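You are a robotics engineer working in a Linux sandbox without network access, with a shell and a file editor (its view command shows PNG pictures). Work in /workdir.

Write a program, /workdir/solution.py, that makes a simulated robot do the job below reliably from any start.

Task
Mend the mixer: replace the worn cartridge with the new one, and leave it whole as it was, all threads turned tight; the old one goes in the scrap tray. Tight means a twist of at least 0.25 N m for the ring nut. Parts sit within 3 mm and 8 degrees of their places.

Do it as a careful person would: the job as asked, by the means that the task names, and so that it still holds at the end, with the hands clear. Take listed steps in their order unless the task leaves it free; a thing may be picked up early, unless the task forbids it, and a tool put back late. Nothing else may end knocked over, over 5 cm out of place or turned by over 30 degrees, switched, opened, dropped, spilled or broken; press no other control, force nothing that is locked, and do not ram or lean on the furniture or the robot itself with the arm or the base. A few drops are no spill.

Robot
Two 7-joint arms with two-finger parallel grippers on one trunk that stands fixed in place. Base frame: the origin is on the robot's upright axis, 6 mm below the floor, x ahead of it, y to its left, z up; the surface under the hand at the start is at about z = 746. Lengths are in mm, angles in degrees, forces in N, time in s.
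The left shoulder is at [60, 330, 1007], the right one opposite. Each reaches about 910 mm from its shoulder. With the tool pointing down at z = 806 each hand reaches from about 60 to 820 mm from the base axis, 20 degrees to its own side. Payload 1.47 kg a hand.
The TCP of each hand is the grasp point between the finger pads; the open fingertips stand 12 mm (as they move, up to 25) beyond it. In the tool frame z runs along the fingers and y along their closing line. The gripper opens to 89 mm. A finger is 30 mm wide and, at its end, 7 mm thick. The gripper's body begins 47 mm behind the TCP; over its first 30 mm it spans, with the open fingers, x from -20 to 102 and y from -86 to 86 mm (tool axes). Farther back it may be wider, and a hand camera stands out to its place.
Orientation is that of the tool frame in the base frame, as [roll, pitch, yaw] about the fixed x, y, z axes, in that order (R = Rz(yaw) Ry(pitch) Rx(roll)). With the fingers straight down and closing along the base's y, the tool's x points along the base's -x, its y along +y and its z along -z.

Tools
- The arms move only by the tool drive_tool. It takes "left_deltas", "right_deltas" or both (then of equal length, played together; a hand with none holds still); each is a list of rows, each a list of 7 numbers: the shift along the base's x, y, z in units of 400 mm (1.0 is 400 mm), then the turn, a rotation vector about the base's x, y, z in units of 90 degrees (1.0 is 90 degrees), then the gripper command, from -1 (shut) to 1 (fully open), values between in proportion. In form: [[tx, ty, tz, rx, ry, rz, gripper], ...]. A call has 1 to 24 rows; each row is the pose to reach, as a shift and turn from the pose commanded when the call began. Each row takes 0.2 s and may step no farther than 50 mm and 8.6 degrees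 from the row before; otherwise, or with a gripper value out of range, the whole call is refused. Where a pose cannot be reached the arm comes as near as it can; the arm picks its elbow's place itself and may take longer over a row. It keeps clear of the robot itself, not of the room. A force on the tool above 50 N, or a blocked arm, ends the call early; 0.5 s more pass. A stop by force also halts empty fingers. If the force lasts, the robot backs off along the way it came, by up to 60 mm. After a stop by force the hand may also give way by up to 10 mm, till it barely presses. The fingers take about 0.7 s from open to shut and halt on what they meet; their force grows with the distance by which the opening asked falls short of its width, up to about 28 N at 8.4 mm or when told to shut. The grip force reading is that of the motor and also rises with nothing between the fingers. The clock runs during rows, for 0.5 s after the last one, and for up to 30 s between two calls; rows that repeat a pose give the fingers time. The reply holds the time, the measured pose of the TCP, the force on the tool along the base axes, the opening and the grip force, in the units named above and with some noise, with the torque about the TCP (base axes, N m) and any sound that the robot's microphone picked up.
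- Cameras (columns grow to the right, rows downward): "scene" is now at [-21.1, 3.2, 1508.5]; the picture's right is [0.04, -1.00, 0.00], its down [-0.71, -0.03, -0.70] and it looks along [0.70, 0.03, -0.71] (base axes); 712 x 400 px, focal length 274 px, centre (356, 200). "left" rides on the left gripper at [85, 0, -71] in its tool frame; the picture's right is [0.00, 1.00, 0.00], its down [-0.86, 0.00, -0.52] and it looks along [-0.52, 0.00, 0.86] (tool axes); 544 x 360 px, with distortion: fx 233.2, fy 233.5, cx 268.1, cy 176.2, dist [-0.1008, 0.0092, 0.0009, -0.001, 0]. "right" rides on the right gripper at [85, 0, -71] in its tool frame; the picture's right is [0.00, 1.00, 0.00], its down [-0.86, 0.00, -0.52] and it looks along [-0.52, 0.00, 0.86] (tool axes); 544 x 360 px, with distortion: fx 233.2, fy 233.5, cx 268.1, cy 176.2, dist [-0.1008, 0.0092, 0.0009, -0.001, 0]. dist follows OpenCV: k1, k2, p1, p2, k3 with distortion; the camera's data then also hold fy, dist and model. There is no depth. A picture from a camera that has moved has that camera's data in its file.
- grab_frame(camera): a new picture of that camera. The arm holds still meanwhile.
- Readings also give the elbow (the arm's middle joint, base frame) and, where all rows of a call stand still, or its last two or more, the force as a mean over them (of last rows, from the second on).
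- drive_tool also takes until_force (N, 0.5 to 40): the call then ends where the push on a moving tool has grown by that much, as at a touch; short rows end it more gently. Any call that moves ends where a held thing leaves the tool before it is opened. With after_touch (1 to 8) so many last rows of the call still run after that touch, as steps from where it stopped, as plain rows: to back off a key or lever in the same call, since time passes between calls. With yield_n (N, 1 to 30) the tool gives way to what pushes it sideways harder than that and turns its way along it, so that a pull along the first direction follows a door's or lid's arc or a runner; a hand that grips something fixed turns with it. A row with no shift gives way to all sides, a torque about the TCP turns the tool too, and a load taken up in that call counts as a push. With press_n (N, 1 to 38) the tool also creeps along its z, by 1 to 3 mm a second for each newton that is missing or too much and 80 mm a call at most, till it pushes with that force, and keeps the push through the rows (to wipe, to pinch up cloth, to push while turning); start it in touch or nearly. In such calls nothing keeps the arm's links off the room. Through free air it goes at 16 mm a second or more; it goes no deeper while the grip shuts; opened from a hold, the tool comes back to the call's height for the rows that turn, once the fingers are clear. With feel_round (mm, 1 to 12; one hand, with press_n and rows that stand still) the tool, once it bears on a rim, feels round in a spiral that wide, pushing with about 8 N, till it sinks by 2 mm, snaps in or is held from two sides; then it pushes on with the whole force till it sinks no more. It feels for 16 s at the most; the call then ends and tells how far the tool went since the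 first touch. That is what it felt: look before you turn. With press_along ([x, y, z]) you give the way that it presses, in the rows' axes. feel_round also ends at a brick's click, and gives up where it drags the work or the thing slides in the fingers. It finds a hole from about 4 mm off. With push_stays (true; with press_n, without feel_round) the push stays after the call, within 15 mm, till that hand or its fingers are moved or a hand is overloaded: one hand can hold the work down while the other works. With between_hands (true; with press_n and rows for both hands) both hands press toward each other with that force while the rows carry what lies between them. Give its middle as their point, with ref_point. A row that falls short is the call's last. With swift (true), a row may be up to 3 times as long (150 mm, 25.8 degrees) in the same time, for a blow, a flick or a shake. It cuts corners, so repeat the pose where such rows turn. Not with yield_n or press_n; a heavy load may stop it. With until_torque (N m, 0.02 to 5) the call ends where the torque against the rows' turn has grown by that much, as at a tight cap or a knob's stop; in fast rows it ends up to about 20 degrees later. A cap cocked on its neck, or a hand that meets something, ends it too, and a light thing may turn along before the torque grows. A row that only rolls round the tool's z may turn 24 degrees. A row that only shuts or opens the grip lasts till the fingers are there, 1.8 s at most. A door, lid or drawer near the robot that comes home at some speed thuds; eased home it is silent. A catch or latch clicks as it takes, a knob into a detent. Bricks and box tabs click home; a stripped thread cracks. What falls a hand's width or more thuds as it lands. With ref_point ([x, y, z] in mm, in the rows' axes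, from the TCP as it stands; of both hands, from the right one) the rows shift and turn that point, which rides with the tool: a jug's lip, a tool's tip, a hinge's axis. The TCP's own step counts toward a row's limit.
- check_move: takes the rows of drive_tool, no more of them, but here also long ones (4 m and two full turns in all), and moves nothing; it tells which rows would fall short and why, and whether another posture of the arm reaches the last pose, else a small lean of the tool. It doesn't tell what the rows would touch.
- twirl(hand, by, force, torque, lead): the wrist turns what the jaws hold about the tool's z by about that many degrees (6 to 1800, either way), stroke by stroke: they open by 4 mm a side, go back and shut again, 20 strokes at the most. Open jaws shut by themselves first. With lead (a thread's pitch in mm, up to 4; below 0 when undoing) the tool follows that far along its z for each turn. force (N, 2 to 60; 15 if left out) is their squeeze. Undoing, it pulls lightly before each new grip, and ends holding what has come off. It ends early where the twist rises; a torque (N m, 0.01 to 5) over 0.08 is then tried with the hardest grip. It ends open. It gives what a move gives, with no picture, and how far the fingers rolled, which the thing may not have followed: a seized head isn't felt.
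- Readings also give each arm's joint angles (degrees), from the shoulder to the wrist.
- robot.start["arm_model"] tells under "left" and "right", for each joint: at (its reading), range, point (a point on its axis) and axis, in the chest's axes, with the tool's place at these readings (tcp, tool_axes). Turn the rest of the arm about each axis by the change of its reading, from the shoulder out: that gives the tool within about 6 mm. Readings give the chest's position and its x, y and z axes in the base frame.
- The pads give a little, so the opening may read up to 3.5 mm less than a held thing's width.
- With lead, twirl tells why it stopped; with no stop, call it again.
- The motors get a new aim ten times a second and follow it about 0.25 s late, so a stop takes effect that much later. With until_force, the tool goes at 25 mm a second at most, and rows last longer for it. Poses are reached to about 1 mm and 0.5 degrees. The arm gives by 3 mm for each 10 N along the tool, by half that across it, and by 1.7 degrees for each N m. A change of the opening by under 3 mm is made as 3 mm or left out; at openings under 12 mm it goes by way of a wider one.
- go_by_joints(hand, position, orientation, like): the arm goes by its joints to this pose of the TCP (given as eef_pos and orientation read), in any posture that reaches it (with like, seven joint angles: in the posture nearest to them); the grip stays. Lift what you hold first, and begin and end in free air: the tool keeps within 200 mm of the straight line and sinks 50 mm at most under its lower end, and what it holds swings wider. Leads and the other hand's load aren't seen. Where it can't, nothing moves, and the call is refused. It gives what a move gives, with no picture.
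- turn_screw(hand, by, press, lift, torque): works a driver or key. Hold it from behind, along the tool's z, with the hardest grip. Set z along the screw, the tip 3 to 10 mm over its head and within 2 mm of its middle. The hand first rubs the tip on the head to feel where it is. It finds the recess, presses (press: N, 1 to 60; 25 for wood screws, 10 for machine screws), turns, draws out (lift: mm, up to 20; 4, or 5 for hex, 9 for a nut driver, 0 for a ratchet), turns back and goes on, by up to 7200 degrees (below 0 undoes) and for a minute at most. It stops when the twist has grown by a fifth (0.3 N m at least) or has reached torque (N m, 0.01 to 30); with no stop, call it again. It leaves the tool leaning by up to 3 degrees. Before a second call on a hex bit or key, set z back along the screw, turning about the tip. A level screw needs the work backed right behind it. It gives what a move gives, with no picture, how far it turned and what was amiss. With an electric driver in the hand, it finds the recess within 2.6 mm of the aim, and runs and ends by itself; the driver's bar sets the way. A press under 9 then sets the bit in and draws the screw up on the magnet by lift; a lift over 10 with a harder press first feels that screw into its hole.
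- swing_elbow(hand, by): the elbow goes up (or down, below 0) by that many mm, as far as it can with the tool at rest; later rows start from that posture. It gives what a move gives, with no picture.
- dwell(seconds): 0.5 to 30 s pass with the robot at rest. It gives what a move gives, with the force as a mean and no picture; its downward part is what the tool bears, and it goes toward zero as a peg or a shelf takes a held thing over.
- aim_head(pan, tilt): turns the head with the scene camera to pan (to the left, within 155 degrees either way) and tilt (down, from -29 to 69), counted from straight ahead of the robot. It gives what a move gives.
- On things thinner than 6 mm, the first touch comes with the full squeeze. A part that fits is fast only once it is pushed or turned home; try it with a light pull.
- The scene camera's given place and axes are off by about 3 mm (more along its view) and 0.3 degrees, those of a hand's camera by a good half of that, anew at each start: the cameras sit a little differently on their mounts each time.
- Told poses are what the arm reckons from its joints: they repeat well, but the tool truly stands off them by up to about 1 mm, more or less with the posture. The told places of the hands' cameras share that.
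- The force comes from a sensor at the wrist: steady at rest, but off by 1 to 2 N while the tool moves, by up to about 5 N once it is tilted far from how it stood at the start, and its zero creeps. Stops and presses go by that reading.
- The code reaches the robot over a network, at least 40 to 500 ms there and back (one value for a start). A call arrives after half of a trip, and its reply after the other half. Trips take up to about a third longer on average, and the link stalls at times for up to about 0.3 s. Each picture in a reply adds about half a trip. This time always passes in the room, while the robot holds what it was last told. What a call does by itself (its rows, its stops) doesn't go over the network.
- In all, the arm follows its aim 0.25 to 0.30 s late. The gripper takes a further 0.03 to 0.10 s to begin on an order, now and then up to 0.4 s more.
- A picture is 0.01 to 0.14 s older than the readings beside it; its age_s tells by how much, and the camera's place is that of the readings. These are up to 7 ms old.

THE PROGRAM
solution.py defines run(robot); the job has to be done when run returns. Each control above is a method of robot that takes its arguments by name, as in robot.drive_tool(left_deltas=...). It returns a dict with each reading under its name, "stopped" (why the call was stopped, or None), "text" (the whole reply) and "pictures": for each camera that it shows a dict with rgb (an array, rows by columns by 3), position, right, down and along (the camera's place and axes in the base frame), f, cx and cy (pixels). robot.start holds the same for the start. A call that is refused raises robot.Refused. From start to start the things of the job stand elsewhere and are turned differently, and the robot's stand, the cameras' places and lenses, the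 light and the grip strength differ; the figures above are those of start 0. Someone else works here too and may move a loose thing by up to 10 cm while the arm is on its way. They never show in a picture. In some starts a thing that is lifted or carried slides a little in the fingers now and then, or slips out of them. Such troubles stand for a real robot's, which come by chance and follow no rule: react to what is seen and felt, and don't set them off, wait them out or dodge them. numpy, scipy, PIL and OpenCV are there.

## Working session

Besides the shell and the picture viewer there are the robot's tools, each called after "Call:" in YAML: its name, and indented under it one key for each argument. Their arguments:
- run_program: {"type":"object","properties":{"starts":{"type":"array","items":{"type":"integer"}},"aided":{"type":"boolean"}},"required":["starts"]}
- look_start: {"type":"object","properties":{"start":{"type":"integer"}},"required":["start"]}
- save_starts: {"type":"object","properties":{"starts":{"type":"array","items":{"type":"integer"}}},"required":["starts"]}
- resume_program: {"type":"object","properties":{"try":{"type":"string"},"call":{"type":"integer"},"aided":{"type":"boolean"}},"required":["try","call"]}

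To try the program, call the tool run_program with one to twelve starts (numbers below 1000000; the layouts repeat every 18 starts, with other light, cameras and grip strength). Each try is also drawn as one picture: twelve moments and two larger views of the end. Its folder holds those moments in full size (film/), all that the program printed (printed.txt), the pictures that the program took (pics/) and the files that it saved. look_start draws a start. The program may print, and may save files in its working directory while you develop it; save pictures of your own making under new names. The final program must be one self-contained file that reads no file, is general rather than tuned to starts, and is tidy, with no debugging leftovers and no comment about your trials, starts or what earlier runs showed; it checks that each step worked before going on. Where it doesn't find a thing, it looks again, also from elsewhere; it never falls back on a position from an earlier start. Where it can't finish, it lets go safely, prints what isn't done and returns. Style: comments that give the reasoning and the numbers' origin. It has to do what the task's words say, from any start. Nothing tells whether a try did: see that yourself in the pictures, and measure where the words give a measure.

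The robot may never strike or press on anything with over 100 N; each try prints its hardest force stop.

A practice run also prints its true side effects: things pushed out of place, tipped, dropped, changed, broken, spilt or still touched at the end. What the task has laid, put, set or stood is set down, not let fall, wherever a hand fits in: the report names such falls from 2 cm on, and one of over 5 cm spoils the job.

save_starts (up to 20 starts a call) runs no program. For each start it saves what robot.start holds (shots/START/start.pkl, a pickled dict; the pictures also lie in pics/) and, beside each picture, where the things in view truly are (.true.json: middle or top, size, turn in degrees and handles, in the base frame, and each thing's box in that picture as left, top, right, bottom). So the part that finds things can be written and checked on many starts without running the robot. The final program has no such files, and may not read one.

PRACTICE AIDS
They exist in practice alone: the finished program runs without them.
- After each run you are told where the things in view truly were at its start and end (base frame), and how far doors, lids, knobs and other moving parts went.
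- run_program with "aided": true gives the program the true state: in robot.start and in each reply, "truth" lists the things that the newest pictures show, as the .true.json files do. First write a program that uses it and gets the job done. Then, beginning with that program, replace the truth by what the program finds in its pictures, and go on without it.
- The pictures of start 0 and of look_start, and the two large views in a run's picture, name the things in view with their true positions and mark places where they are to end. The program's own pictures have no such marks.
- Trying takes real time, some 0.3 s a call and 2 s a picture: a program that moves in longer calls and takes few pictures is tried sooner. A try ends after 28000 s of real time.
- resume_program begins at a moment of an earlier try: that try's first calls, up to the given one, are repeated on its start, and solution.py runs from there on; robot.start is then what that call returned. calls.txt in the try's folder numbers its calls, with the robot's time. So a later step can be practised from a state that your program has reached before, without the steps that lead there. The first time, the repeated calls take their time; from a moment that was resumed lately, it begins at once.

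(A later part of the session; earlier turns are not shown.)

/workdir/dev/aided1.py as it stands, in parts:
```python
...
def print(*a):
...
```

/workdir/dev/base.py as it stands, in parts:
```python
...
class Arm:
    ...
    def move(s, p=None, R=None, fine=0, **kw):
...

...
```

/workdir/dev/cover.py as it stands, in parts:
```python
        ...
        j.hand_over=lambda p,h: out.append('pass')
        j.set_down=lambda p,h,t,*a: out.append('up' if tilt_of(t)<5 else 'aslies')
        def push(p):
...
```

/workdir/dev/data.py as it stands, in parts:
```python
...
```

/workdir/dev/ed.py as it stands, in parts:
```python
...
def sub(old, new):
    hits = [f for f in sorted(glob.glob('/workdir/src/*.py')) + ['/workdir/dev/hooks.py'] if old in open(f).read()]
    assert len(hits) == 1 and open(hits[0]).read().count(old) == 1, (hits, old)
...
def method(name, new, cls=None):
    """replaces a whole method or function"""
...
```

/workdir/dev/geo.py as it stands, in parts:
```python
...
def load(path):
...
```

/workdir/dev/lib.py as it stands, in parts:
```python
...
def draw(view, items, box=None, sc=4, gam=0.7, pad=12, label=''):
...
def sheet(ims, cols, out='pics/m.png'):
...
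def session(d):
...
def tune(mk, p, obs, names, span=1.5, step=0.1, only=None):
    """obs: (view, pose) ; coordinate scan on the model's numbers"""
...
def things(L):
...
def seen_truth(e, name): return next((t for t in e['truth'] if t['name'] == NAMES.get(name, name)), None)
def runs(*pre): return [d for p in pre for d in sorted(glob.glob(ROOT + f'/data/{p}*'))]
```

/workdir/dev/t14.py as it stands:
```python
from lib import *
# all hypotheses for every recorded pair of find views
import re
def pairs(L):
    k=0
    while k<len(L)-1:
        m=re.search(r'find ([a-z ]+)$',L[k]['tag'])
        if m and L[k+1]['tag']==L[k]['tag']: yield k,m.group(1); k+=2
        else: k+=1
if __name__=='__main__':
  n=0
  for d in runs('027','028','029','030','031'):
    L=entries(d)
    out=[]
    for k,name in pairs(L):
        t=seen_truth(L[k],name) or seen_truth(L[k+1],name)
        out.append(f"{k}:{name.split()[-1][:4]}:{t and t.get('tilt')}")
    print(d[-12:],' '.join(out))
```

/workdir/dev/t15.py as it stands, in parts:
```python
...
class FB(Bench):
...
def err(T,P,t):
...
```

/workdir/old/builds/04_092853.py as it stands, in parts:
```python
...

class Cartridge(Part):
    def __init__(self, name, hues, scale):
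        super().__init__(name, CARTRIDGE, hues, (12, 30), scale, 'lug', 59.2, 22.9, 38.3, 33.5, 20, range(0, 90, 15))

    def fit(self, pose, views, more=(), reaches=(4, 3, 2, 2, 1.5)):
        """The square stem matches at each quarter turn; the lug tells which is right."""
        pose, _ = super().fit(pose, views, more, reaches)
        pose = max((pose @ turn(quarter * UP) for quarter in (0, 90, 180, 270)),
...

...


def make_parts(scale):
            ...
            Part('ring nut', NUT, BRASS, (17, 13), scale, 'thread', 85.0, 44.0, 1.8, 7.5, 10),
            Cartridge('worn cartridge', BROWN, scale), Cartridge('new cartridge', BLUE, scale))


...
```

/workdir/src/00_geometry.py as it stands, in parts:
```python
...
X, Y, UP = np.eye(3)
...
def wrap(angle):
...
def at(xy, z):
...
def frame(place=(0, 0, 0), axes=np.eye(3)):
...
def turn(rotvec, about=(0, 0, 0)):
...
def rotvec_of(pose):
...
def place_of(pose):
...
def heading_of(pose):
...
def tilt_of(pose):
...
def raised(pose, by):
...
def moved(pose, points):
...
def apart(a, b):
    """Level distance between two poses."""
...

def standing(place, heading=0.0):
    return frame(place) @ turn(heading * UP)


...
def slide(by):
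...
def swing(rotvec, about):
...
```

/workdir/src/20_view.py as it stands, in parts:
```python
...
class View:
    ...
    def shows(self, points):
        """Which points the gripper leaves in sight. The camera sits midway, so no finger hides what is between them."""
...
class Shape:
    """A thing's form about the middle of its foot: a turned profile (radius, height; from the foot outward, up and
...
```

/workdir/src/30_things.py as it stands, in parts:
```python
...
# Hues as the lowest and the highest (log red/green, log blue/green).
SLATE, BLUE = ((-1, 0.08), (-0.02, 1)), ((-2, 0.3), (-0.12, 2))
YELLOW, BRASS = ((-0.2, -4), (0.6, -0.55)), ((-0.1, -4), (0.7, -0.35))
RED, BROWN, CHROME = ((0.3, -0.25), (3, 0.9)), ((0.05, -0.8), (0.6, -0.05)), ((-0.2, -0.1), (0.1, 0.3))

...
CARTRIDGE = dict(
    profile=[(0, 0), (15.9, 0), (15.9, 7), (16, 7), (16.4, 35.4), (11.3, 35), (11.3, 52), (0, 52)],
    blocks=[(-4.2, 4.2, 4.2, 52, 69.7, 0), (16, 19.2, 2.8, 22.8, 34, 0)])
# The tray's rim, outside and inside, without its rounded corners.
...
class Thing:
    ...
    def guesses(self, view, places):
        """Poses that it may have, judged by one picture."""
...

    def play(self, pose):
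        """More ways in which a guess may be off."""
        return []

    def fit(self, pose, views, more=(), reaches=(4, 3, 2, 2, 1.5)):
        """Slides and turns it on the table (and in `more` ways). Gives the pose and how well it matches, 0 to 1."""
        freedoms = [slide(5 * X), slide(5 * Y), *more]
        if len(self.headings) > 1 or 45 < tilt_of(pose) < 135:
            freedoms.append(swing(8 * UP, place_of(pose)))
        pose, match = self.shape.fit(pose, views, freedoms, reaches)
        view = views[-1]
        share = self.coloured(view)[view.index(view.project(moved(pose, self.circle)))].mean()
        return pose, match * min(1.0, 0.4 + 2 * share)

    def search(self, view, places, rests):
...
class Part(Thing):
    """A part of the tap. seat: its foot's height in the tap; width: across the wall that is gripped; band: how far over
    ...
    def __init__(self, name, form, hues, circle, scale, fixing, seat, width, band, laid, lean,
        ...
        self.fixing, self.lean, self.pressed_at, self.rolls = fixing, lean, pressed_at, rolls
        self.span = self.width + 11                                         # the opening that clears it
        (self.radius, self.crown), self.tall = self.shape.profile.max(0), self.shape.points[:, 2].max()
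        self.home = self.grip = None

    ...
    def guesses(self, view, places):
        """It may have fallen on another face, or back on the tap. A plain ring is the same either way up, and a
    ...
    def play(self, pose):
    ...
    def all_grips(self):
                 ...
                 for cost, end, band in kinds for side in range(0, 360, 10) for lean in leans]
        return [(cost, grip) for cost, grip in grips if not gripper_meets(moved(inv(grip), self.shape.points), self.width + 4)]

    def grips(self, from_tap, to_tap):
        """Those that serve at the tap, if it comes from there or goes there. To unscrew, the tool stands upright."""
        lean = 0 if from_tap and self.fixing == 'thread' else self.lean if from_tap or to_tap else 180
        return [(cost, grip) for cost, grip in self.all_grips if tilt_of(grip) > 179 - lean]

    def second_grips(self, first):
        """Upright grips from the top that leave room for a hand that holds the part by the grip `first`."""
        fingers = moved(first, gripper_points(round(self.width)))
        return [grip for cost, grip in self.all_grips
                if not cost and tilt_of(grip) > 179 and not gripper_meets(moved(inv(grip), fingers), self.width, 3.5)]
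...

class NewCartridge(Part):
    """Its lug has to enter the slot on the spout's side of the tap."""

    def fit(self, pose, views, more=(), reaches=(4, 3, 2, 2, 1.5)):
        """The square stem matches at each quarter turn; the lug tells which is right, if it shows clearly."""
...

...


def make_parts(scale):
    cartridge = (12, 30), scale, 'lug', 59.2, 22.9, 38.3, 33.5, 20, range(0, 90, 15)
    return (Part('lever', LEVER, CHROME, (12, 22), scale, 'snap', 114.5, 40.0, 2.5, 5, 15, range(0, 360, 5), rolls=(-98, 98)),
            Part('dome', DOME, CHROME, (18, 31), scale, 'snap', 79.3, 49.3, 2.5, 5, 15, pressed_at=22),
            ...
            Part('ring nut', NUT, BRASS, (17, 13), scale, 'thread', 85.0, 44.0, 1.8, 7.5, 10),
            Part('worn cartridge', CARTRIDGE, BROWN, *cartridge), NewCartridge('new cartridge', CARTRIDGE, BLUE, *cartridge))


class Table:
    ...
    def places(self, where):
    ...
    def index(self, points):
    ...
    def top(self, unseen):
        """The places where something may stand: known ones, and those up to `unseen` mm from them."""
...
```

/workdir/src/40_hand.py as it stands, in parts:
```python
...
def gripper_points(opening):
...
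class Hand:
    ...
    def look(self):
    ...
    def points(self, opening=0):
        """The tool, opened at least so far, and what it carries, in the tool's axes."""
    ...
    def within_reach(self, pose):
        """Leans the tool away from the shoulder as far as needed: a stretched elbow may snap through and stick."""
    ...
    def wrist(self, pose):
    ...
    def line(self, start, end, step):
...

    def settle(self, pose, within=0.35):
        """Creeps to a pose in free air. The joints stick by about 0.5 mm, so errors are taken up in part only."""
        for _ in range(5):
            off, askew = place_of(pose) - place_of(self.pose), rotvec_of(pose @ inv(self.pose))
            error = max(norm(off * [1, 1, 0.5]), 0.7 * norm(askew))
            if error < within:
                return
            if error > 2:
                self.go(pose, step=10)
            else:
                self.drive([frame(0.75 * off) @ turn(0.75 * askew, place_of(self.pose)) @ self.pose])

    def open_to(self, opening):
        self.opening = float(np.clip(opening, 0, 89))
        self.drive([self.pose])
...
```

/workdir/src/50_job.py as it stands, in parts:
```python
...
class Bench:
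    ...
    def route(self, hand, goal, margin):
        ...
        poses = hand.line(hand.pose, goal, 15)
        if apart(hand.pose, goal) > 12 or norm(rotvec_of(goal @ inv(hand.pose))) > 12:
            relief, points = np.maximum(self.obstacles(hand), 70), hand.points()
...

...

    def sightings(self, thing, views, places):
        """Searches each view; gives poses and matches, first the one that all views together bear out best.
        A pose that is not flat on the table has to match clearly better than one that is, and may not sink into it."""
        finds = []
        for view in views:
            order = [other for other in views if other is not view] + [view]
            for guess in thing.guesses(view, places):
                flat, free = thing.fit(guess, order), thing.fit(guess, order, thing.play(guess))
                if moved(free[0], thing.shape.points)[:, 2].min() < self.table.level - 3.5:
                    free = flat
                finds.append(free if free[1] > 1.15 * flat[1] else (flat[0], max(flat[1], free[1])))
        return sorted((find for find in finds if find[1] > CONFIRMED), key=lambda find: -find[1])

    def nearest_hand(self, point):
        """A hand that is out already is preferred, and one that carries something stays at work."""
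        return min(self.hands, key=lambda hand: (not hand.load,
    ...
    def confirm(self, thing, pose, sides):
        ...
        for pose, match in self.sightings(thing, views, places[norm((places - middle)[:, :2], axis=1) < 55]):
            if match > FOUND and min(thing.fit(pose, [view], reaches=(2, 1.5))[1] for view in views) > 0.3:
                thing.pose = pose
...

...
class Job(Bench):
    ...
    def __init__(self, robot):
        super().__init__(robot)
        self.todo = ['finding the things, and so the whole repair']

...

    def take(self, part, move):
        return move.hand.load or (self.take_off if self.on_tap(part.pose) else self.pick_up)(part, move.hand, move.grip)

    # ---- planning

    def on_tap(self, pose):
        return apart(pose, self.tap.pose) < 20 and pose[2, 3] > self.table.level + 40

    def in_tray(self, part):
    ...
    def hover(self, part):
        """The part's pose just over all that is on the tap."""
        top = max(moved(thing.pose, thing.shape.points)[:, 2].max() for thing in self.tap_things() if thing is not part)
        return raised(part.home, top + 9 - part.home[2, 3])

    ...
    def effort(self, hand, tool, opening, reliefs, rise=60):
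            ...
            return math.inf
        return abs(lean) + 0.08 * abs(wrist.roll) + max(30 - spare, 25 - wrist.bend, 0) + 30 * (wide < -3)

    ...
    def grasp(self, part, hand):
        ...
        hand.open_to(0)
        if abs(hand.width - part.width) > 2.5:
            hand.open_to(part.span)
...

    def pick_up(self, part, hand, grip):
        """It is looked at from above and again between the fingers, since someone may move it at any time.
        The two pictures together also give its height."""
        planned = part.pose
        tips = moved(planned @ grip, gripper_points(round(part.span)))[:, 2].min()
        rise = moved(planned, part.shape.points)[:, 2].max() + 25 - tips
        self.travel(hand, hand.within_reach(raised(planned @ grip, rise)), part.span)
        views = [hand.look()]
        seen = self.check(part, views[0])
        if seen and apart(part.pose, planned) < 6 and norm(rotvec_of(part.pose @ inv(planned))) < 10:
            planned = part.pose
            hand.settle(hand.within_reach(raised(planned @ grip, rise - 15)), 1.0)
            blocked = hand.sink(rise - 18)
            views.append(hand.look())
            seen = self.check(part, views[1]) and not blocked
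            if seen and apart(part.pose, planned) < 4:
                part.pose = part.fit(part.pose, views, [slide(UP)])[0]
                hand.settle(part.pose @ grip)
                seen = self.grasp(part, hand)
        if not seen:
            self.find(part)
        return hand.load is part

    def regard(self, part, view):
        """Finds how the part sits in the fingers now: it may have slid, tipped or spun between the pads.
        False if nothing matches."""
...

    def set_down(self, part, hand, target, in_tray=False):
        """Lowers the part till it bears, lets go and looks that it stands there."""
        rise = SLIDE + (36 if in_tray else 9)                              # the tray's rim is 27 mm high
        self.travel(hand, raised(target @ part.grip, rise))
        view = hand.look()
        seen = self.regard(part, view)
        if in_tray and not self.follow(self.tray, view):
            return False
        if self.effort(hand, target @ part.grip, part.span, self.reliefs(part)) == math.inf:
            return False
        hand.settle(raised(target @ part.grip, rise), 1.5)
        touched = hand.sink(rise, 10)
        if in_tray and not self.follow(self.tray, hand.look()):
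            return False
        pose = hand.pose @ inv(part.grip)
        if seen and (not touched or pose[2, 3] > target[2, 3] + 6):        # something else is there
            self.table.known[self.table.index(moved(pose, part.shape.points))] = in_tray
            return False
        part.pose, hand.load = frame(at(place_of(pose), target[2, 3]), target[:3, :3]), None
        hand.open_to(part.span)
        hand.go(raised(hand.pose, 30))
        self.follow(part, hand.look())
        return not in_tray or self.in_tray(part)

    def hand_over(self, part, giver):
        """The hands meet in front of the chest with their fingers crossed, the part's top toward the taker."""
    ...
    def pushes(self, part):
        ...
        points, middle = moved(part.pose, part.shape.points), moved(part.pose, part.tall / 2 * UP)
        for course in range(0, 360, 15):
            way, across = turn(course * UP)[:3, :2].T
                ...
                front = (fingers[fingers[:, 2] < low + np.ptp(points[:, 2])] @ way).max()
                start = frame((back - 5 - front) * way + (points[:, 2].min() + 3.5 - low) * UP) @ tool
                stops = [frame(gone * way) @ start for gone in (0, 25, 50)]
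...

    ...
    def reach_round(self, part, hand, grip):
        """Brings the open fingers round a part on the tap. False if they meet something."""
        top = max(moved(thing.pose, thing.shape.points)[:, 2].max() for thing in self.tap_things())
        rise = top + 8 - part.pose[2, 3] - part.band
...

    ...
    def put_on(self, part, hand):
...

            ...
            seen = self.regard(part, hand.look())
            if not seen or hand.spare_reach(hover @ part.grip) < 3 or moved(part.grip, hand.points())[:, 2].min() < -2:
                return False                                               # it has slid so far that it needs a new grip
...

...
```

View /workdir/pics/m.png

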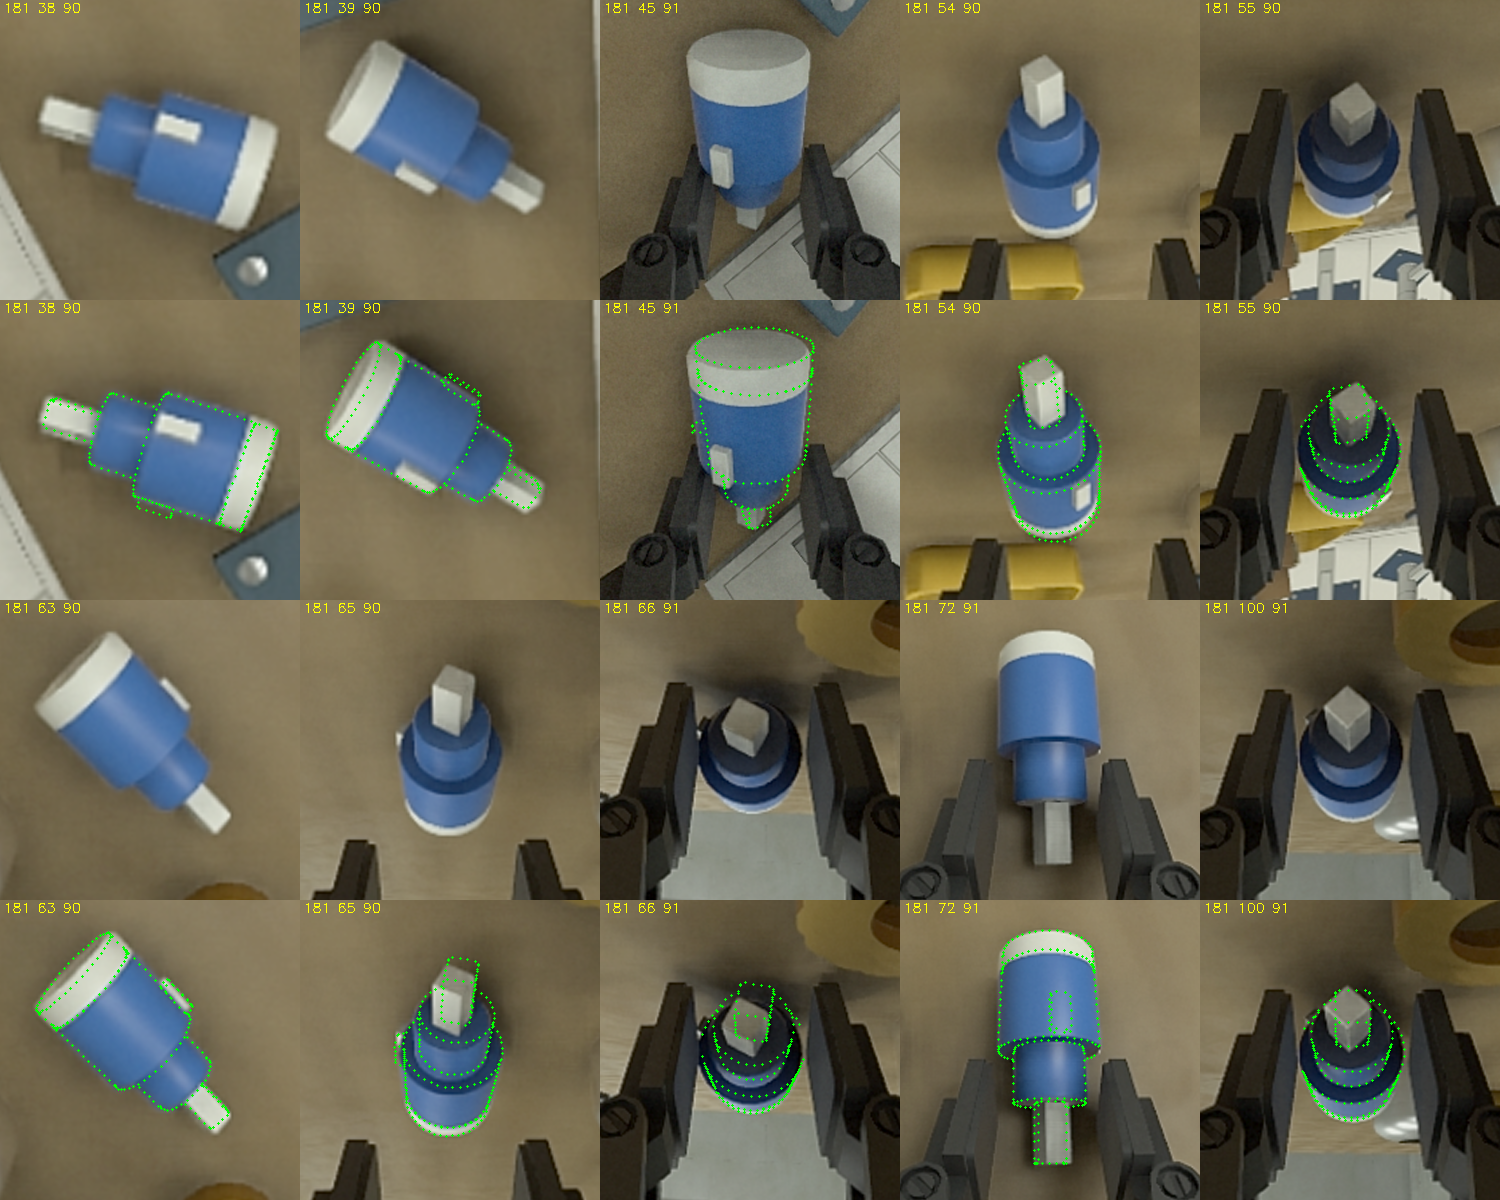

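```bash
cd /workdir && cat > /tmp/e5.py <<'E'
import sys; sys.path.insert(0,'/workdir/dev')
from ed import *
sub('''SLATE, BLUE = ((-1, 0.08), (-0.02, 1)), ((-2, 0.3), (-0.12, 2))
YELLOW, BRASS = ((-0.2, -4), (0.6, -0.55)), ((-0.1, -4), (0.7, -0.35))
RED, BROWN, CHROME = ((0.3, -0.25), (3, 0.9)), ((0.05, -0.8), (0.6, -0.05)), ((-0.2, -0.1), (0.1, 0.3))''',
'''SLATE, BLUE = ((-1, 0.08), (-0.02, 1)), ((-3, 0.25), (-0.05, 3))
YELLOW, BRASS = ((-0.2, -4), (0.6, -0.5)), ((-0.1, -4), (0.7, -0.3))
RED, BROWN, CHROME = ((0.35, -1.2), (3, 0.9)), ((0, -0.9), (0.7, -0.03)), ((-0.3, -0.1), (0.1, 0.35))''')
sub('''class NewCartridge(Part):
    """Its lug has to enter the slot on the spout's side of the tap."""

''','''class Cartridge(Part):
    """Its lug has to enter the slot on the spout's side of the tap."""

    def __init__(self, name, hues, scale):
        super().__init__(name, CARTRIDGE, hues, (12, 30), scale, 'lug', 59.2, 22.9, 38.3, 33.5, 20, range(0, 90, 15), rolls=(0, 45))

''')
sub("""    cartridge = (12, 30), scale, 'lug', 59.2, 22.9, 38.3, 33.5, 20, range(0, 90, 15)
""","")
sub("Part('worn cartridge', CARTRIDGE, BROWN, *cartridge), NewCartridge('new cartridge', CARTRIDGE, BLUE, *cartridge))",
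    "Cartridge('worn cartridge', BROWN, scale), Cartridge('new cartridge', BLUE, scale))")
method('fit','''
    def fit(self, pose, views, more=(), reaches=(4, 3, 2, 2, 1.5)):
        """It may have rolled any way, and the square stem matches at each quarter turn: the lug tells, if it shows."""
        pose, _ = super().fit(pose, views, more, reaches)
        lying = tilt_of(pose) > 45
        spins = [pose @ turn(angle * UP) for angle in range(0, 360, 10 if lying else 90)]
        scores = np.sum([[self.shape.scores(spun, view, np.zeros((1, 3)))[0] for spun in spins] for view in views], axis=0)
        pose = spins[scores.argmax() if scores.max() > scores[0] + 3 else 0]
        return super().fit(pose, views, [*more] + [swing(8 * pose[:3, 2], place_of(pose))] * lying, (3, 2, 1.5))
''', 'Cartridge')
method('grips','''
    def grips(self, from_tap, to_tap):
        """When it lies, it is taken by its body: the neck is shorter than a pad is wide. On its way into the tap the
        camera has to see the lug."""
        grips = [(cost, grip, to_tap * abs(heading_of(grip))) for cost, grip in super().grips(from_tap, to_tap)
                 if cost or tilt_of(grip) > 135]
        return [(cost + 0.2 * off, grip) for cost, grip, off in grips if off < 55]
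''', 'Cartridge')
sub('''        self.span = self.width + 11                                         # the opening that clears it
''','')
sub('''        self.home = self.grip = None''','''        self.span = 2 * self.radius + 12                                    # the opening that clears it
        self.home = self.grip = None''')
sub("self.shape.points), self.width + 4)]", "self.shape.points), self.span - 3)]")
sub('''        return [(cost, grip) for cost, grip in self.all_grips if tilt_of(grip) > 179 - lean]
''','''        return [(cost, grip) for cost, grip in self.all_grips
                if tilt_of(grip) > 179 - lean and (lean == 180 or self.leaves_foot_free(grip))]

    def leaves_foot_free(self, grip):
        return moved(grip, gripper_points(round(self.width)))[:, 2].min() > self.band - 4
''')
sub("moved(part.grip, hand.points())[:, 2].min() < -2:", "not part.leaves_foot_free(part.grip):")
sub("if abs(hand.width - part.width) > 2.5:", "if not part.width - 2.5 < hand.width < 2 * part.radius + 3.5:")
method('sightings','''
    def sightings(self, thing, views, places):
        """Searches each view; gives poses and matches, first the one that all views together bear out best.
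        It may be raised or propped up on something if that matches clearly better, but not sunk into the table."""
        finds = []
        for view in views:
            order = [other for other in views if other is not view] + [view]
            for guess in thing.guesses(view, places):
                ways = [slide(3 * UP), swing(3 * X, place_of(guess)), swing(3 * Y, place_of(guess))]
                fits = [(*thing.fit(guess, order, ways[:count]), trust) for count, trust in ((0, 1), (1, 0.95), (3, 0.85))]
                pose, match, _ = max(fits, key=lambda fit: fit[1] * fit[2] * (thing.span_up(fit[0])[0] > self.table.level - 4))
                if match > CONFIRMED:
                    finds.append((pose, match))
        return sorted(finds, key=lambda find: -find[1])
''')
sub('''    def play(self, pose):
        """More ways in which a guess may be off."""
        return []
''','''    def heights(self, pose=None):
        return moved(self.pose if pose is None else pose, self.shape.points)[:, 2]
''')
sub("thing.span_up(fit[0])[0]", "thing.heights(fit[0]).min()")
sub('''    def play(self, pose):
        return [slide(3 * UP), swing(3 * X, place_of(pose)), swing(3 * Y, place_of(pose))]

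''','')
sub("top = max(moved(thing.pose, thing.shape.points)[:, 2].max() for thing in self.tap_things() if thing is not part)", "top = max(thing.heights().max() for thing in self.tap_things() if thing is not part)")
sub("top = max(moved(thing.pose, thing.shape.points)[:, 2].max() for thing in self.tap_things())", "top = max(thing.heights().max() for thing in self.tap_things())")
sub("moved(planned, part.shape.points)[:, 2].max() + 25", "part.heights().max() + 25")
E
python3 /tmp/e5.py; cat > dev/t19.py <<'E'
from lib import *
from t15 import FB, err
import time
# replay of confirm on recorded close pairs
def closepairs(L):
    k=0
    while k<len(L)-1:
        last=L[k]['tag'].split('/')[-1]
        if last.startswith('confirm') and L[k+1]['tag']==L[k]['tag']: yield k,last[8:]; k+=2
        else: k+=1
if __name__=='__main__':
  out=[]
  for d in runs(*sys.argv[2:]):
    L=session(d)
    for k,name in closepairs(L):
        if sys.argv[1] not in name or k>165: continue
        B=FB(L,k); T=B.T[name]; views=[view(L[k]),view(L[k+1])]; t=seen_truth(L[k],name) or seen_truth(L[k+1],name)
        mid=moved(views[0].tool,(20,0,75)); places=B.table.top(70); t0=time.time()
        S=B.sightings(T,views,places[norm((places-mid)[:,:2],axis=1)<55])
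        print(d[-3:],k,name,t and (t['tilt'],round(norm((mid-t['centre'])[:2]))),' | '.join('%.2f t%.0f %s %s'%(m,tilt_of(P),err(T,P,t),[round(float(T.fit(P,[v],reaches=(2,1.5))[1]),2) for v in views]) for P,m in S[:1]+[s for s in S if abs(tilt_of(s[0])-tilt_of(S[0][0]))>40][:1]),'%.0fs'%(time.time()-t0))
        if S: out.append((d,k,name,S[0][0]))
  pickle.dump(out,open('/tmp/conf.pkl','wb'))
E
python3 dev/t19.py cartridge 032
```

```text
180 19 worn cartridge (90, 6) 0.48 t90 [-0. -0.  1.] [0.47, 0.5] 4s
180 23 worn cartridge (90, 5) 0.58 t90 [-0.  0.  1.] [0.5, 0.64] 4s
180 27 worn cartridge (91, 6) 0.53 t90 [ 1. -1. -0.] [0.48, 0.55] 5s
180 31 worn cartridge (91, 6) 0.57 t90 [ 0. -0. -0.] [0.47, 0.65] 4s
180 35 worn cartridge (91, 5) 0.47 t90 [ 1. -1.  1.] [0.5, 0.5] 4s
180 37 worn cartridge (91, 272)  2s
180 43 worn cartridge (91, 50) 0.55 t90 [-0. -1. -0.] [0.48, 0.63] 5s
180 49 worn cartridge (91, 11) 0.51 t90 [ 1. -1. -0.] [0.47, 0.55] 4s
180 55 worn cartridge (91, 17) 0.45 t90 [ 1. -1.  1.] [0.49, 0.45] 4s
181 21 worn cartridge (0, 1) 0.76 t0 [-1. -0. -1.] [0.79, 0.7] 5s
181 27 worn cartridge (0, 1) 0.68 t0 [-0. -1. -1.] [0.72, 0.65] 3s
181 38 new cartridge (90, 6) 0.59 t90 [-1. -1. -4.] [0.59, 0.58] 3s
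181 42 new cartridge (90, 7) 0.62 t90 [-1. -0. -2.] [0.56, 0.65] 3s
181 48 new cartridge (90, 7) 0.62 t90 [-0. -1. -1.] [0.62, 0.58] 3s
181 63 new cartridge (90, 7) 0.61 t90 [-1.  0. -3.] [0.67, 0.7] 3s
181 69 new cartridge (91, 7) 0.67 t90 [-1.  0. -2.] [0.63, 0.71] 3s
181 75 new cartridge (91, 7) 0.67 t90 [-1.  0. -2.] [0.64, 0.75] 3s
181 85 new cartridge (90, 6) 0.71 t90 [-0. -0. -4.] [0.64, 0.78] 3s
181 89 new cartridge (90, 7) 0.62 t90 [ 0. -1. -1.] [0.62, 0.64] 3s
181 93 new cartridge (90, 6) 0.70 t90 [-0.  0. -2.] [0.63, 0.74] 3s
181 97 new cartridge (91, 6) 0.63 t90 [-0. -0. -2.] [0.56, 0.64] 3s
181 103 new cartridge (91, 7) 0.58 t90 [ 1.  1. -3.] [0.66, 0.63] 3s
181 110 new cartridge (91, 6) 0.62 t90 [ 1.  1. -1.] [0.58, 0.63] 3s
181 122 new cartridge (2, 0) 0.79 t2 [-1.  0. -2.] [0.76, 0.79] 4s
182 19 worn cartridge (0, 0) 0.76 t0 [-0.  0. -3.] [0.82, 0.73] 4s
182 25 worn cartridge (90, 7) 0.60 t90 [-0.  1.  1.] [0.52, 0.63] 3s
182 31 worn cartridge (90, 6) 0.56 t90 [-0.  1.  1.] [0.51, 0.59] 3s
182 40 worn cartridge (91, 7) 0.69 t90 [ 0.  1. -0.] [0.67, 0.64] 5s
182 46 new cartridge (90, 7) 0.57 t90 [ 2.  1. -2.] [0.59, 0.67] 4s
```

```bash
cd /workdir && cat > dev/t20.py <<'E'
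from lib import *
out=pickle.load(open('/tmp/conf.pkl','rb')); ims=[]; S={}
for i in map(int,sys.argv[1:]):
    d,k,name,P=out[i]; L=S.setdefault(d,None) or session(d); S[d]=L; T=things(L)[name]
    ims+=[draw(view(L[j]),[(T.shape,P)],sc=3.75,label=f'{d[-3:]} {j}',pad=8) for j in (k,k+1)]
sheet(ims,4)
E
python3 dev/t20.py 0 7 12 16
```

```text
(no output)
```

View /workdir/pics/m.png

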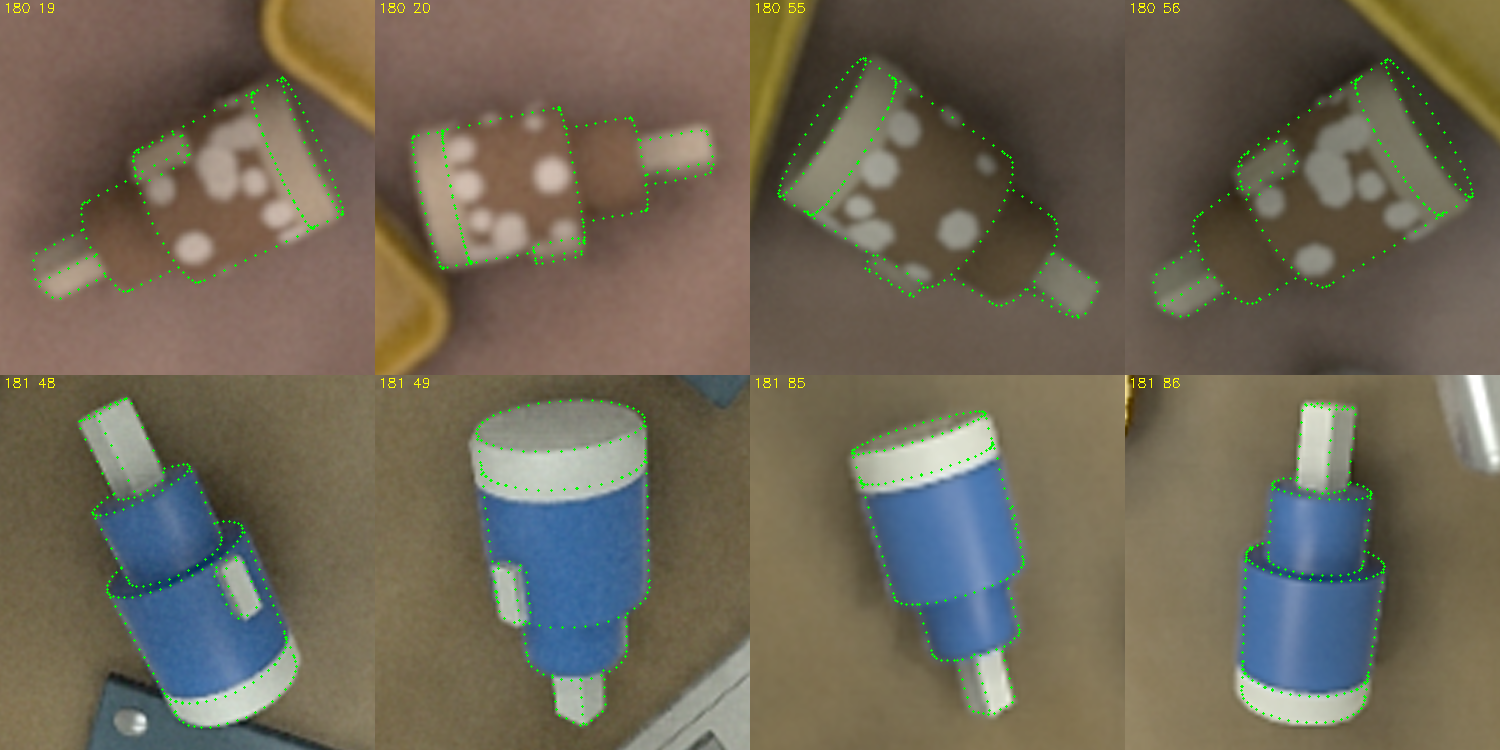

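```bash
cd /workdir && cat > dev/t21.py <<'E'
from lib import *
out=pickle.load(open('/tmp/conf.pkl','rb')); S={}
def form(p): return dict(profile=[(0,p['z0']),(p['rf'],p['z0']),(p['rf'],p['zb']),(p['rb'],p['zb']),(p['rb'],p['zs']),(p['rn'],p['zs']),(p['rn'],p['zn']),(0,p['zn'])],blocks=[(-p['s'],p['s'],p['s'],p['zn'],p['zt'],0),(16,p['rl'],p['wl'],p['l0'],p['l1'],0)])
for want in ('181','180','182'):
    p=dict(z0=0,rf=16.5,zb=8,rb=16.35,zs=35.2,rn=11.3,zn=52,s=4.2,zt=69.7,rl=19.2,wl=2.8,l0=22.8,l1=34)
    G=[]
    for d,k,name,P in out:
        if d[-3:]!=want or tilt_of(P)<45: continue
        L=S.setdefault(d,None) or session(d); S[d]=L; sc=L[-1]['scale']; G.append([[view(L[k]),view(L[k+1])],P])
    mk=lambda q: Shape(**form(q),scale=sc)
    for it in range(3):
        sh=mk(p); obs=[]; ms=[]
        for g in G:
            P=g[1]; c=moved(P,35*UP); g[1],m=sh.fit(P,g[0],[slide(3*X),slide(3*Y),slide(2*UP),swing(3*UP,c),swing(8*P[:3,2],c)],(3,2,1.5)); ms.append(m)
            for v in g[0]: obs.append((v,sh.fit(g[1],[v],[slide(X),slide(Y)],(2,1.5))[0]))
        p=tune(mk,p,obs,list(p),span=1.0)
        print(want,round(sc,3),len(G),'%.2f'%np.mean(ms),' '.join(f'{k}={v:.1f}' for k,v in p.items()))
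E
python3 dev/t21.py
```

```text
181 1.057 12 0.74 z0=-0.0 rf=16.6 zb=8.5 rb=16.6 zs=35.1 rn=11.4 zn=51.5 s=4.1 zt=69.7 rl=19.2 wl=2.5 l0=21.8 l1=33.9
181 1.057 12 0.82 z0=-0.0 rf=16.7 zb=8.6 rb=16.6 zs=35.1 rn=11.3 zn=51.6 s=4.1 zt=69.7 rl=19.2 wl=2.5 l0=21.8 l1=34.4
181 1.057 12 0.83 z0=-0.0 rf=16.7 zb=8.6 rb=16.6 zs=35.1 rn=11.3 zn=51.6 s=4.1 zt=69.7 rl=19.2 wl=2.4 l0=21.9 l1=34.4
180 0.997 8 0.55 z0=-0.3 rf=16.4 zb=8.1 rb=16.4 zs=35.2 rn=11.5 zn=51.5 s=4.2 zt=69.8 rl=19.1 wl=1.8 l0=22.9 l1=34.4
180 0.997 8 0.57 z0=-0.3 rf=16.4 zb=8.0 rb=16.6 zs=35.2 rn=11.4 zn=51.5 s=4.2 zt=69.7 rl=19.0 wl=2.2 l0=22.6 l1=34.4
180 0.997 8 0.58 z0=-0.3 rf=16.5 zb=7.9 rb=16.6 zs=35.2 rn=11.5 zn=51.4 s=4.2 zt=69.6 rl=19.0 wl=2.1 l0=22.6 l1=34.3
182 0.973 4 0.72 z0=-0.0 rf=16.0 zb=8.2 rb=16.4 zs=34.9 rn=11.3 zn=51.3 s=4.0 zt=69.5 rl=19.0 wl=1.8 l0=23.5 l1=33.5
182 0.973 4 0.76 z0=-0.0 rf=16.0 zb=8.3 rb=16.4 zs=34.8 rn=11.3 zn=51.3 s=4.0 zt=69.5 rl=18.0 wl=1.8 l0=24.5 l1=33.3
182 0.973 4 0.76 z0=-0.0 rf=16.0 zb=8.3 rb=16.4 zs=34.9 rn=11.3 zn=51.3 s=4.0 zt=69.5 rl=18.0 wl=1.8 l0=24.5 l1=33.3
```

```bash
cd /workdir && cat > dev/t22.py <<'E'
from lib import *
from t15 import err
# replay check on upright cartridges
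R=[]
for d in runs('028','031'):
    L=session(d); TT=things(L)
    for k,e in enumerate(L):
        last=e['tag'].split('/')[-1]
        if last.startswith('pick_up') and sys.argv[1] in last:
            T=TT[last[8:]]; T.pose=np.array(e['poses'][T.name]); v=view(e); t=seen_truth(e,T.name)
            if t and Bench.check(None,T,v): R.append([T.fit(T.pose,[v])[1],*err(T,T.pose,t),wrap(heading_of(T.pose)-t['yaw']+90)])
R=np.array(R); ok=abs(R[:,4])<45; print(len(R),ok.sum(),R[ok].mean(0),R[ok].std(0),R[:,0].min())
E
python3 dev/t22.py cartridge; cat > /tmp/e6.py <<'E'
import sys; sys.path.insert(0,'/workdir/dev')
from ed import *
sub('''    profile=[(0, 0), (15.9, 0), (15.9, 7), (16, 7), (16.4, 35.4), (11.3, 35), (11.3, 52), (0, 52)],
    blocks=[(-4.2, 4.2, 4.2, 52, 69.7, 0), (16, 19.2, 2.8, 22.8, 34, 0)])''','''    profile=[(0, 0), (16.4, 0), (16.4, 8.3), (16.5, 8.3), (16.5, 35.1), (11.3, 35.1), (11.3, 51.6), (0, 51.6)],
    blocks=[(-4.1, 4.1, 4.1, 51.6, 69.7, 0), (16, 19.2, 2.6, 22.2, 34.2, 0)])''')
method('settle','''
    def settle(self, pose, within=0.35):
        """Creeps to a pose; False if something is in the way. The joints stick by about 0.5 mm, so small errors are
        taken up in part only."""
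        for _ in range(5):
            off, askew = place_of(pose) - place_of(self.pose), rotvec_of(pose @ inv(self.pose))
            error = max(norm(off * [1, 1, 0.5]), 0.7 * norm(askew))
            if error < within:
                break
            nudge = frame(0.75 * off) @ turn(0.75 * askew, place_of(self.pose)) @ self.pose
            if not self.drive(self.line(self.pose, pose, 5) if error > 2 else [nudge], until_force=4):
                return False
        return True
''')
method('pick_up','''
    def pick_up(self, part, hand, grip):
        """It is looked at from above and again between the fingers, since someone may move it at any time.
        The two pictures together also give its height."""
        tips = moved(part.pose @ grip, gripper_points(round(part.span)))[:, 2].min()
        rise = part.heights().max() + 25 - tips
        self.travel(hand, hand.within_reach(raised(part.pose @ grip, rise)), part.span)
        views = []
        for stops, leeway in (((rise - 15, 3), 6), ((0,), 4)):
            planned = part.pose
            views.append(hand.look())
            if not self.check(part, views[-1]):
                break
            if apart(part.pose, planned) > leeway or norm(rotvec_of(part.pose @ inv(planned))) > 10:
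                return False
            if len(views) == 2:
                part.pose = part.fit(part.pose, views, [slide(UP)])[0]
            if not all(hand.settle(hand.within_reach(raised(part.pose @ grip, stop)), 1.0 if stop else 0.35) for stop in stops):
                break
        else:
            if self.grasp(part, hand):
                return True
        self.find(part)
        return False
''')
E
grep -n "def pick_up" -A24 src/50_job.py | head -5;  python3 /tmp/e6.py;  python3 dev/t22.py cartridge
```

```text
50 46 [ 0.76 -0.07  0.09  0.78  0.26] [0.06 0.79 0.78 1.04 2.28] 0.6375807616864939
368:    def pick_up(self, part, hand, grip):
369-        """It is looked at from above and again between the fingers, since someone may move it at any time.
370-        The two pictures together also give its height."""
371-        planned = part.pose
372-        tips = moved(planned @ grip, gripper_points(round(part.span)))[:, 2].min()
50 45 [ 0.75 -0.13  0.07  0.76  0.41] [0.06 0.69 0.8  1.04 2.22] 0.6385599553079763
```

```bash
cd /workdir && cat > /tmp/e7.py <<'E'
import sys; sys.path.insert(0,'/workdir/dev')
from ed import *
sub('''def standing(place''','''def alike(a, b, mm, degrees):
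    return apart(a, b) < mm and norm(rotvec_of(a @ inv(b))) < degrees


def standing(place''')
sub("if apart(hand.pose, goal) > 12 or norm(rotvec_of(goal @ inv(hand.pose))) > 12:", "if not alike(hand.pose, goal, 12, 12):")
method('pick_up','''
    def pick_up(self, part, hand, grip):
        """It is looked at from above and again between the fingers, since someone may move it at any time.
        The two pictures together also give its height."""
        planned = part.pose
        rise = part.heights().max() + 25 - moved(planned @ grip, gripper_points(round(part.span)))[:, 2].min()
        self.travel(hand, hand.within_reach(raised(planned @ grip, rise)), part.span)
        views = [hand.look()]
        known = self.check(part, views[0])
        if known and alike(part.pose, planned, 6, 10):
            planned = part.pose
            clear = hand.settle(hand.within_reach(raised(planned @ grip, rise - 15)), 1.0) and not hand.sink(rise - 18)
            views.append(hand.look())
            known = clear and self.check(part, views[1])
            part.pose = part.fit(part.pose, views, [slide(UP)])[0]
            if known and alike(part.pose, planned, 4, 10):
                known = hand.settle(part.pose @ grip) and self.grasp(part, hand)
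        if not known:
            self.find(part)
        return hand.load is part
''')
method('take','''
    def take(self, part, move):
        if not move.hand.load:
            tool = part.pose @ move.grip
            if not (self.take_off if self.on_tap(part.pose) else self.pick_up)(part, move.hand, move.grip):
                self.misses.append(tool)
        return move.hand.load is part
''')
sub('''        self.todo = ['finding''','''        self.misses = []                                                   # tool poses from which a grip has failed
        self.todo = ['finding''')
sub('''        return abs(lean) + 0.08 * abs(wrist.roll) + max(30 - spare, 25 - wrist.bend, 0) + 30 * (wide < -3)''',
'''        drawbacks = (wide < -3) + sum(alike(tool, miss, 20, 25) for miss in self.misses)
        return abs(lean) + 0.08 * abs(wrist.roll) + max(30 - spare, 25 - wrist.bend, 0) + 30 * drawbacks''')
method('set_down', '''
    def set_down(self, part, hand, target, in_tray=False):
        """Lowers the part till it bears, lets go and looks that it stands there."""
        rise = SLIDE + (36 if in_tray else 9)                              # the tray's rim is 27 mm high
        self.travel(hand, raised(target @ part.grip, rise))
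        view = hand.look()
        seen = self.regard(part, view)
        if in_tray and not self.follow(self.tray, view):
            return False
        if self.effort(hand, target @ part.grip, part.span, self.reliefs(part)) == math.inf:
            return False
        self.travel(hand, raised(target @ part.grip, rise))
        touched = hand.sink(rise, 10)
        pose = hand.pose @ inv(part.grip)
        if seen and (not touched or pose[2, 3] > target[2, 3] + 6):        # something else is there
            self.table.known[self.table.index(moved(pose, part.shape.points))] = in_tray
            return False
        part.pose, hand.load = frame(at(place_of(pose), target[2, 3]), target[:3, :3]), None
        hand.open_to(part.span)
        hand.go(raised(hand.pose, 30))
        view = hand.look()
        for thing in [part, self.tray][:1 + in_tray]:
            self.follow(thing, view)
        return not in_tray or self.in_tray(part)
''')
sub("(points[:, 2].min() + 3.5 - low) * UP", "(height - low) * UP")
sub('''        for course in range(0, 360, 15):''','''        height = points[:, 2].min() + min(0.45 * np.ptp(points[:, 2]), 9)
        for course in range(0, 360, 15):''')
sub("if match > FOUND and min(thing.fit(pose, [view], reaches=(2, 1.5))[1] for view in views) > 0.3:", "if match > FOUND - 0.05 and min(thing.fit(pose, [view], reaches=(2, 1.5))[1] for view in views) > 0.35:")
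E
python3 /tmp/e7.py; cat dev/cover.py
```

```text
"""planning coverage for fallen parts"""
from lib import *
import random, time
class R: pass
def job_of(d):
    L=session(d); r=R(); r.start=pickle.load(open(ROOT+'/shots/0/start.pkl','rb')); j=Job(r)
    e=next(e for e in L if 'new cartridge' in e['poses']); j.table.level=e['level']; j.table.chart([view(x) for x in L[:6]])
    T=things(L); j.tap,j.tray,j.fitter=T['tap'],T['scrap tray'],j.hands[1]
    for n,t in T.items():
        t.pose=np.array(e['poses'][n])
        if isinstance(t,Part):
            t.home=raised(np.array(e['poses']['tap']),t.seat)
            if n!='new cartridge': t.pose=t.home
    for t in T.values(): j.table.enter(t)
    return j,T
def sample(j,T,name,face):
    order=['lever','dome','stop ring','ring nut','worn cartridge']
    for k,n in enumerate(order): T[n].pose=T[n].home if k>order.index(name) else standing((300,600,j.table.level))
    p=T[name]; rel=cv2.erode(j.table.relief([p]),disc(3))
    while True:
        r,a=random.uniform(40,150),random.uniform(-130,130)
        P=frame(moved(j.tap.pose@turn(a*UP),r*X))@turn(random.uniform(0,360)*UP)@p.faces()[face]
        c=j.table.clearance(moved(P,p.shape.points),rel)
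        if c>-7.5: p.pose=raised(P,3.7*(c<-3)); return p
if __name__=='__main__':
    random.seed(int(sys.argv[1])); C=collections.defaultdict(collections.Counter)
    for d in runs('028')[int(sys.argv[1])%2::2]:
        j,T=job_of(d); out=[]
        j.take=lambda p,m: True
        j.hand_over=lambda p,h: out.append('pass')
        j.set_down=lambda p,h,t,*a: out.append('up' if tilt_of(t)<5 else 'aslies')
        def push(p):
            c,h,a,b=min(j.pushes(p),key=lambda x:x[0],default=[math.inf]*4)
            if c==math.inf: out.append('FAIL')
            else: out.append('push'); p.pose=frame(0.9*(place_of(b)-place_of(a)))@p.pose
        j.push_out=push
        for name,face in (('lever',0),('lever',1),('lever',2),('dome',0),('dome',1),('dome',2),('stop ring',0),('ring nut',0),('ring nut',2),('worn cartridge',1)):
            for _ in range(4):
                p=sample(j,T,name,face)
                if name=='lever' and face==1: p.pose=p.pose@turn(random.choice((-98,98))*UP)
                out.clear()
                while len(out)<4 and (not out or out[-1]=='push'): j.rearrange(p)
                C[name,face]['+'.join(out)]+=1
                if out[-1] in('FAIL','push'): print(d[-3:],name,face,place_of(inv(j.tap.pose)@p.pose).round(),round(heading_of(inv(j.tap.pose)@p.pose)))
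    for k,v in C.items(): print(k,dict(v))
```

```bash
cd /workdir && grep -h "check scrap tray" runs/028*/log.txt runs/03*/log.txt | awk '{for(i=1;i<=NF;i++) if($i ~ /^m[01]\./) printf "%s%s ", substr($(i-1),1,1), substr($i,2)}'; echo; (time python3 dev/cover.py 1) > /tmp/c1.txt 2>&1 & (cd /workdir; time python3 dev/cover.py 2) > /tmp/c2.txt 2>&1; wait; cat /tmp/c1.txt /tmp/c2.txt
```

```text
T0.70 T0.70 T0.81 T0.81 T0.85 T0.85 T0.81 T0.81 T0.86 T0.86 T0.77 T0.77 T0.83 T0.83 T0.85 T0.85 T0.73 T0.73 T0.82 T0.82 T0.73 T0.73 T0.83 T0.83 T0.85 T0.85 T0.77 T0.77 T0.75 T0.75 T0.48 T0.48 
148 lever 1 [-39.  49.  20.] 42
148 lever 1 [-30. 119.  20.] -97
148 worn cartridge 1 [-40. -56.  17.] -168
151 lever 1 [ 46. -34.  20.] -60
151 dome 1 [106. -40.  25.] 23
151 dome 1 [-38. -51.  25.] 8
153 dome 0 [-35.  57.   4.] -73
155 lever 1 [-13. -96.  21.] 59
('lever', 0) {'up': 15, 'push+push+up': 1}
('lever', 1) {'pass': 8, 'FAIL': 3, 'push+push+FAIL': 1, 'push+push+pass': 1, 'push+aslies': 1, 'aslies': 1, 'push+pass': 1}
('lever', 2) {'pass': 14, 'aslies': 2}
('dome', 0) {'up': 15, 'FAIL': 1}
('dome', 1) {'up': 7, 'pass': 7, 'FAIL': 2}
('dome', 2) {'pass': 16}
('stop ring', 0) {'up': 16}
('ring nut', 0) {'up': 16}
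('ring nut', 2) {'pass': 16}
('worn cartridge', 1) {'up': 7, 'pass': 7, 'push+FAIL': 1, 'aslies': 1}

real	2m36.995s
user	2m33.751s
sys	0m0.996s
147 worn cartridge 1 [-94. -39.  21.] -175
150 lever 0 [55. 61.  4.] 94
150 lever 0 [11. 62.  4.] -26
150 lever 1 [ 42. -48.  20.] -95
150 lever 1 [117.  68.  20.] 92
150 worn cartridge 1 [ -8. -44.  17.] 21
152 stop ring 0 [ 83. -35.   0.] 6
152 ring nut 2 [-20.  59.  18.] 113
('lever', 0) {'up': 14, 'FAIL': 2}
('lever', 1) {'pass': 11, 'push+FAIL': 1, 'FAIL': 1, 'push+push+push+pass': 1, 'aslies': 2}
('lever', 2) {'pass': 13, 'aslies': 3}
('dome', 0) {'up': 16}
('dome', 1) {'pass': 6, 'up': 9, 'push+pass': 1}
('dome', 2) {'pass': 16}
('stop ring', 0) {'up': 15, 'FAIL': 1}
('ring nut', 0) {'up': 16}
('ring nut', 2) {'pass': 15, 'FAIL': 1}
('worn cartridge', 1) {'up': 6, 'pass': 7, 'push+FAIL': 1, 'FAIL': 1, 'push+push+pass': 1}

real	2m45.010s
user	2m40.673s
sys	0m0.132s
```

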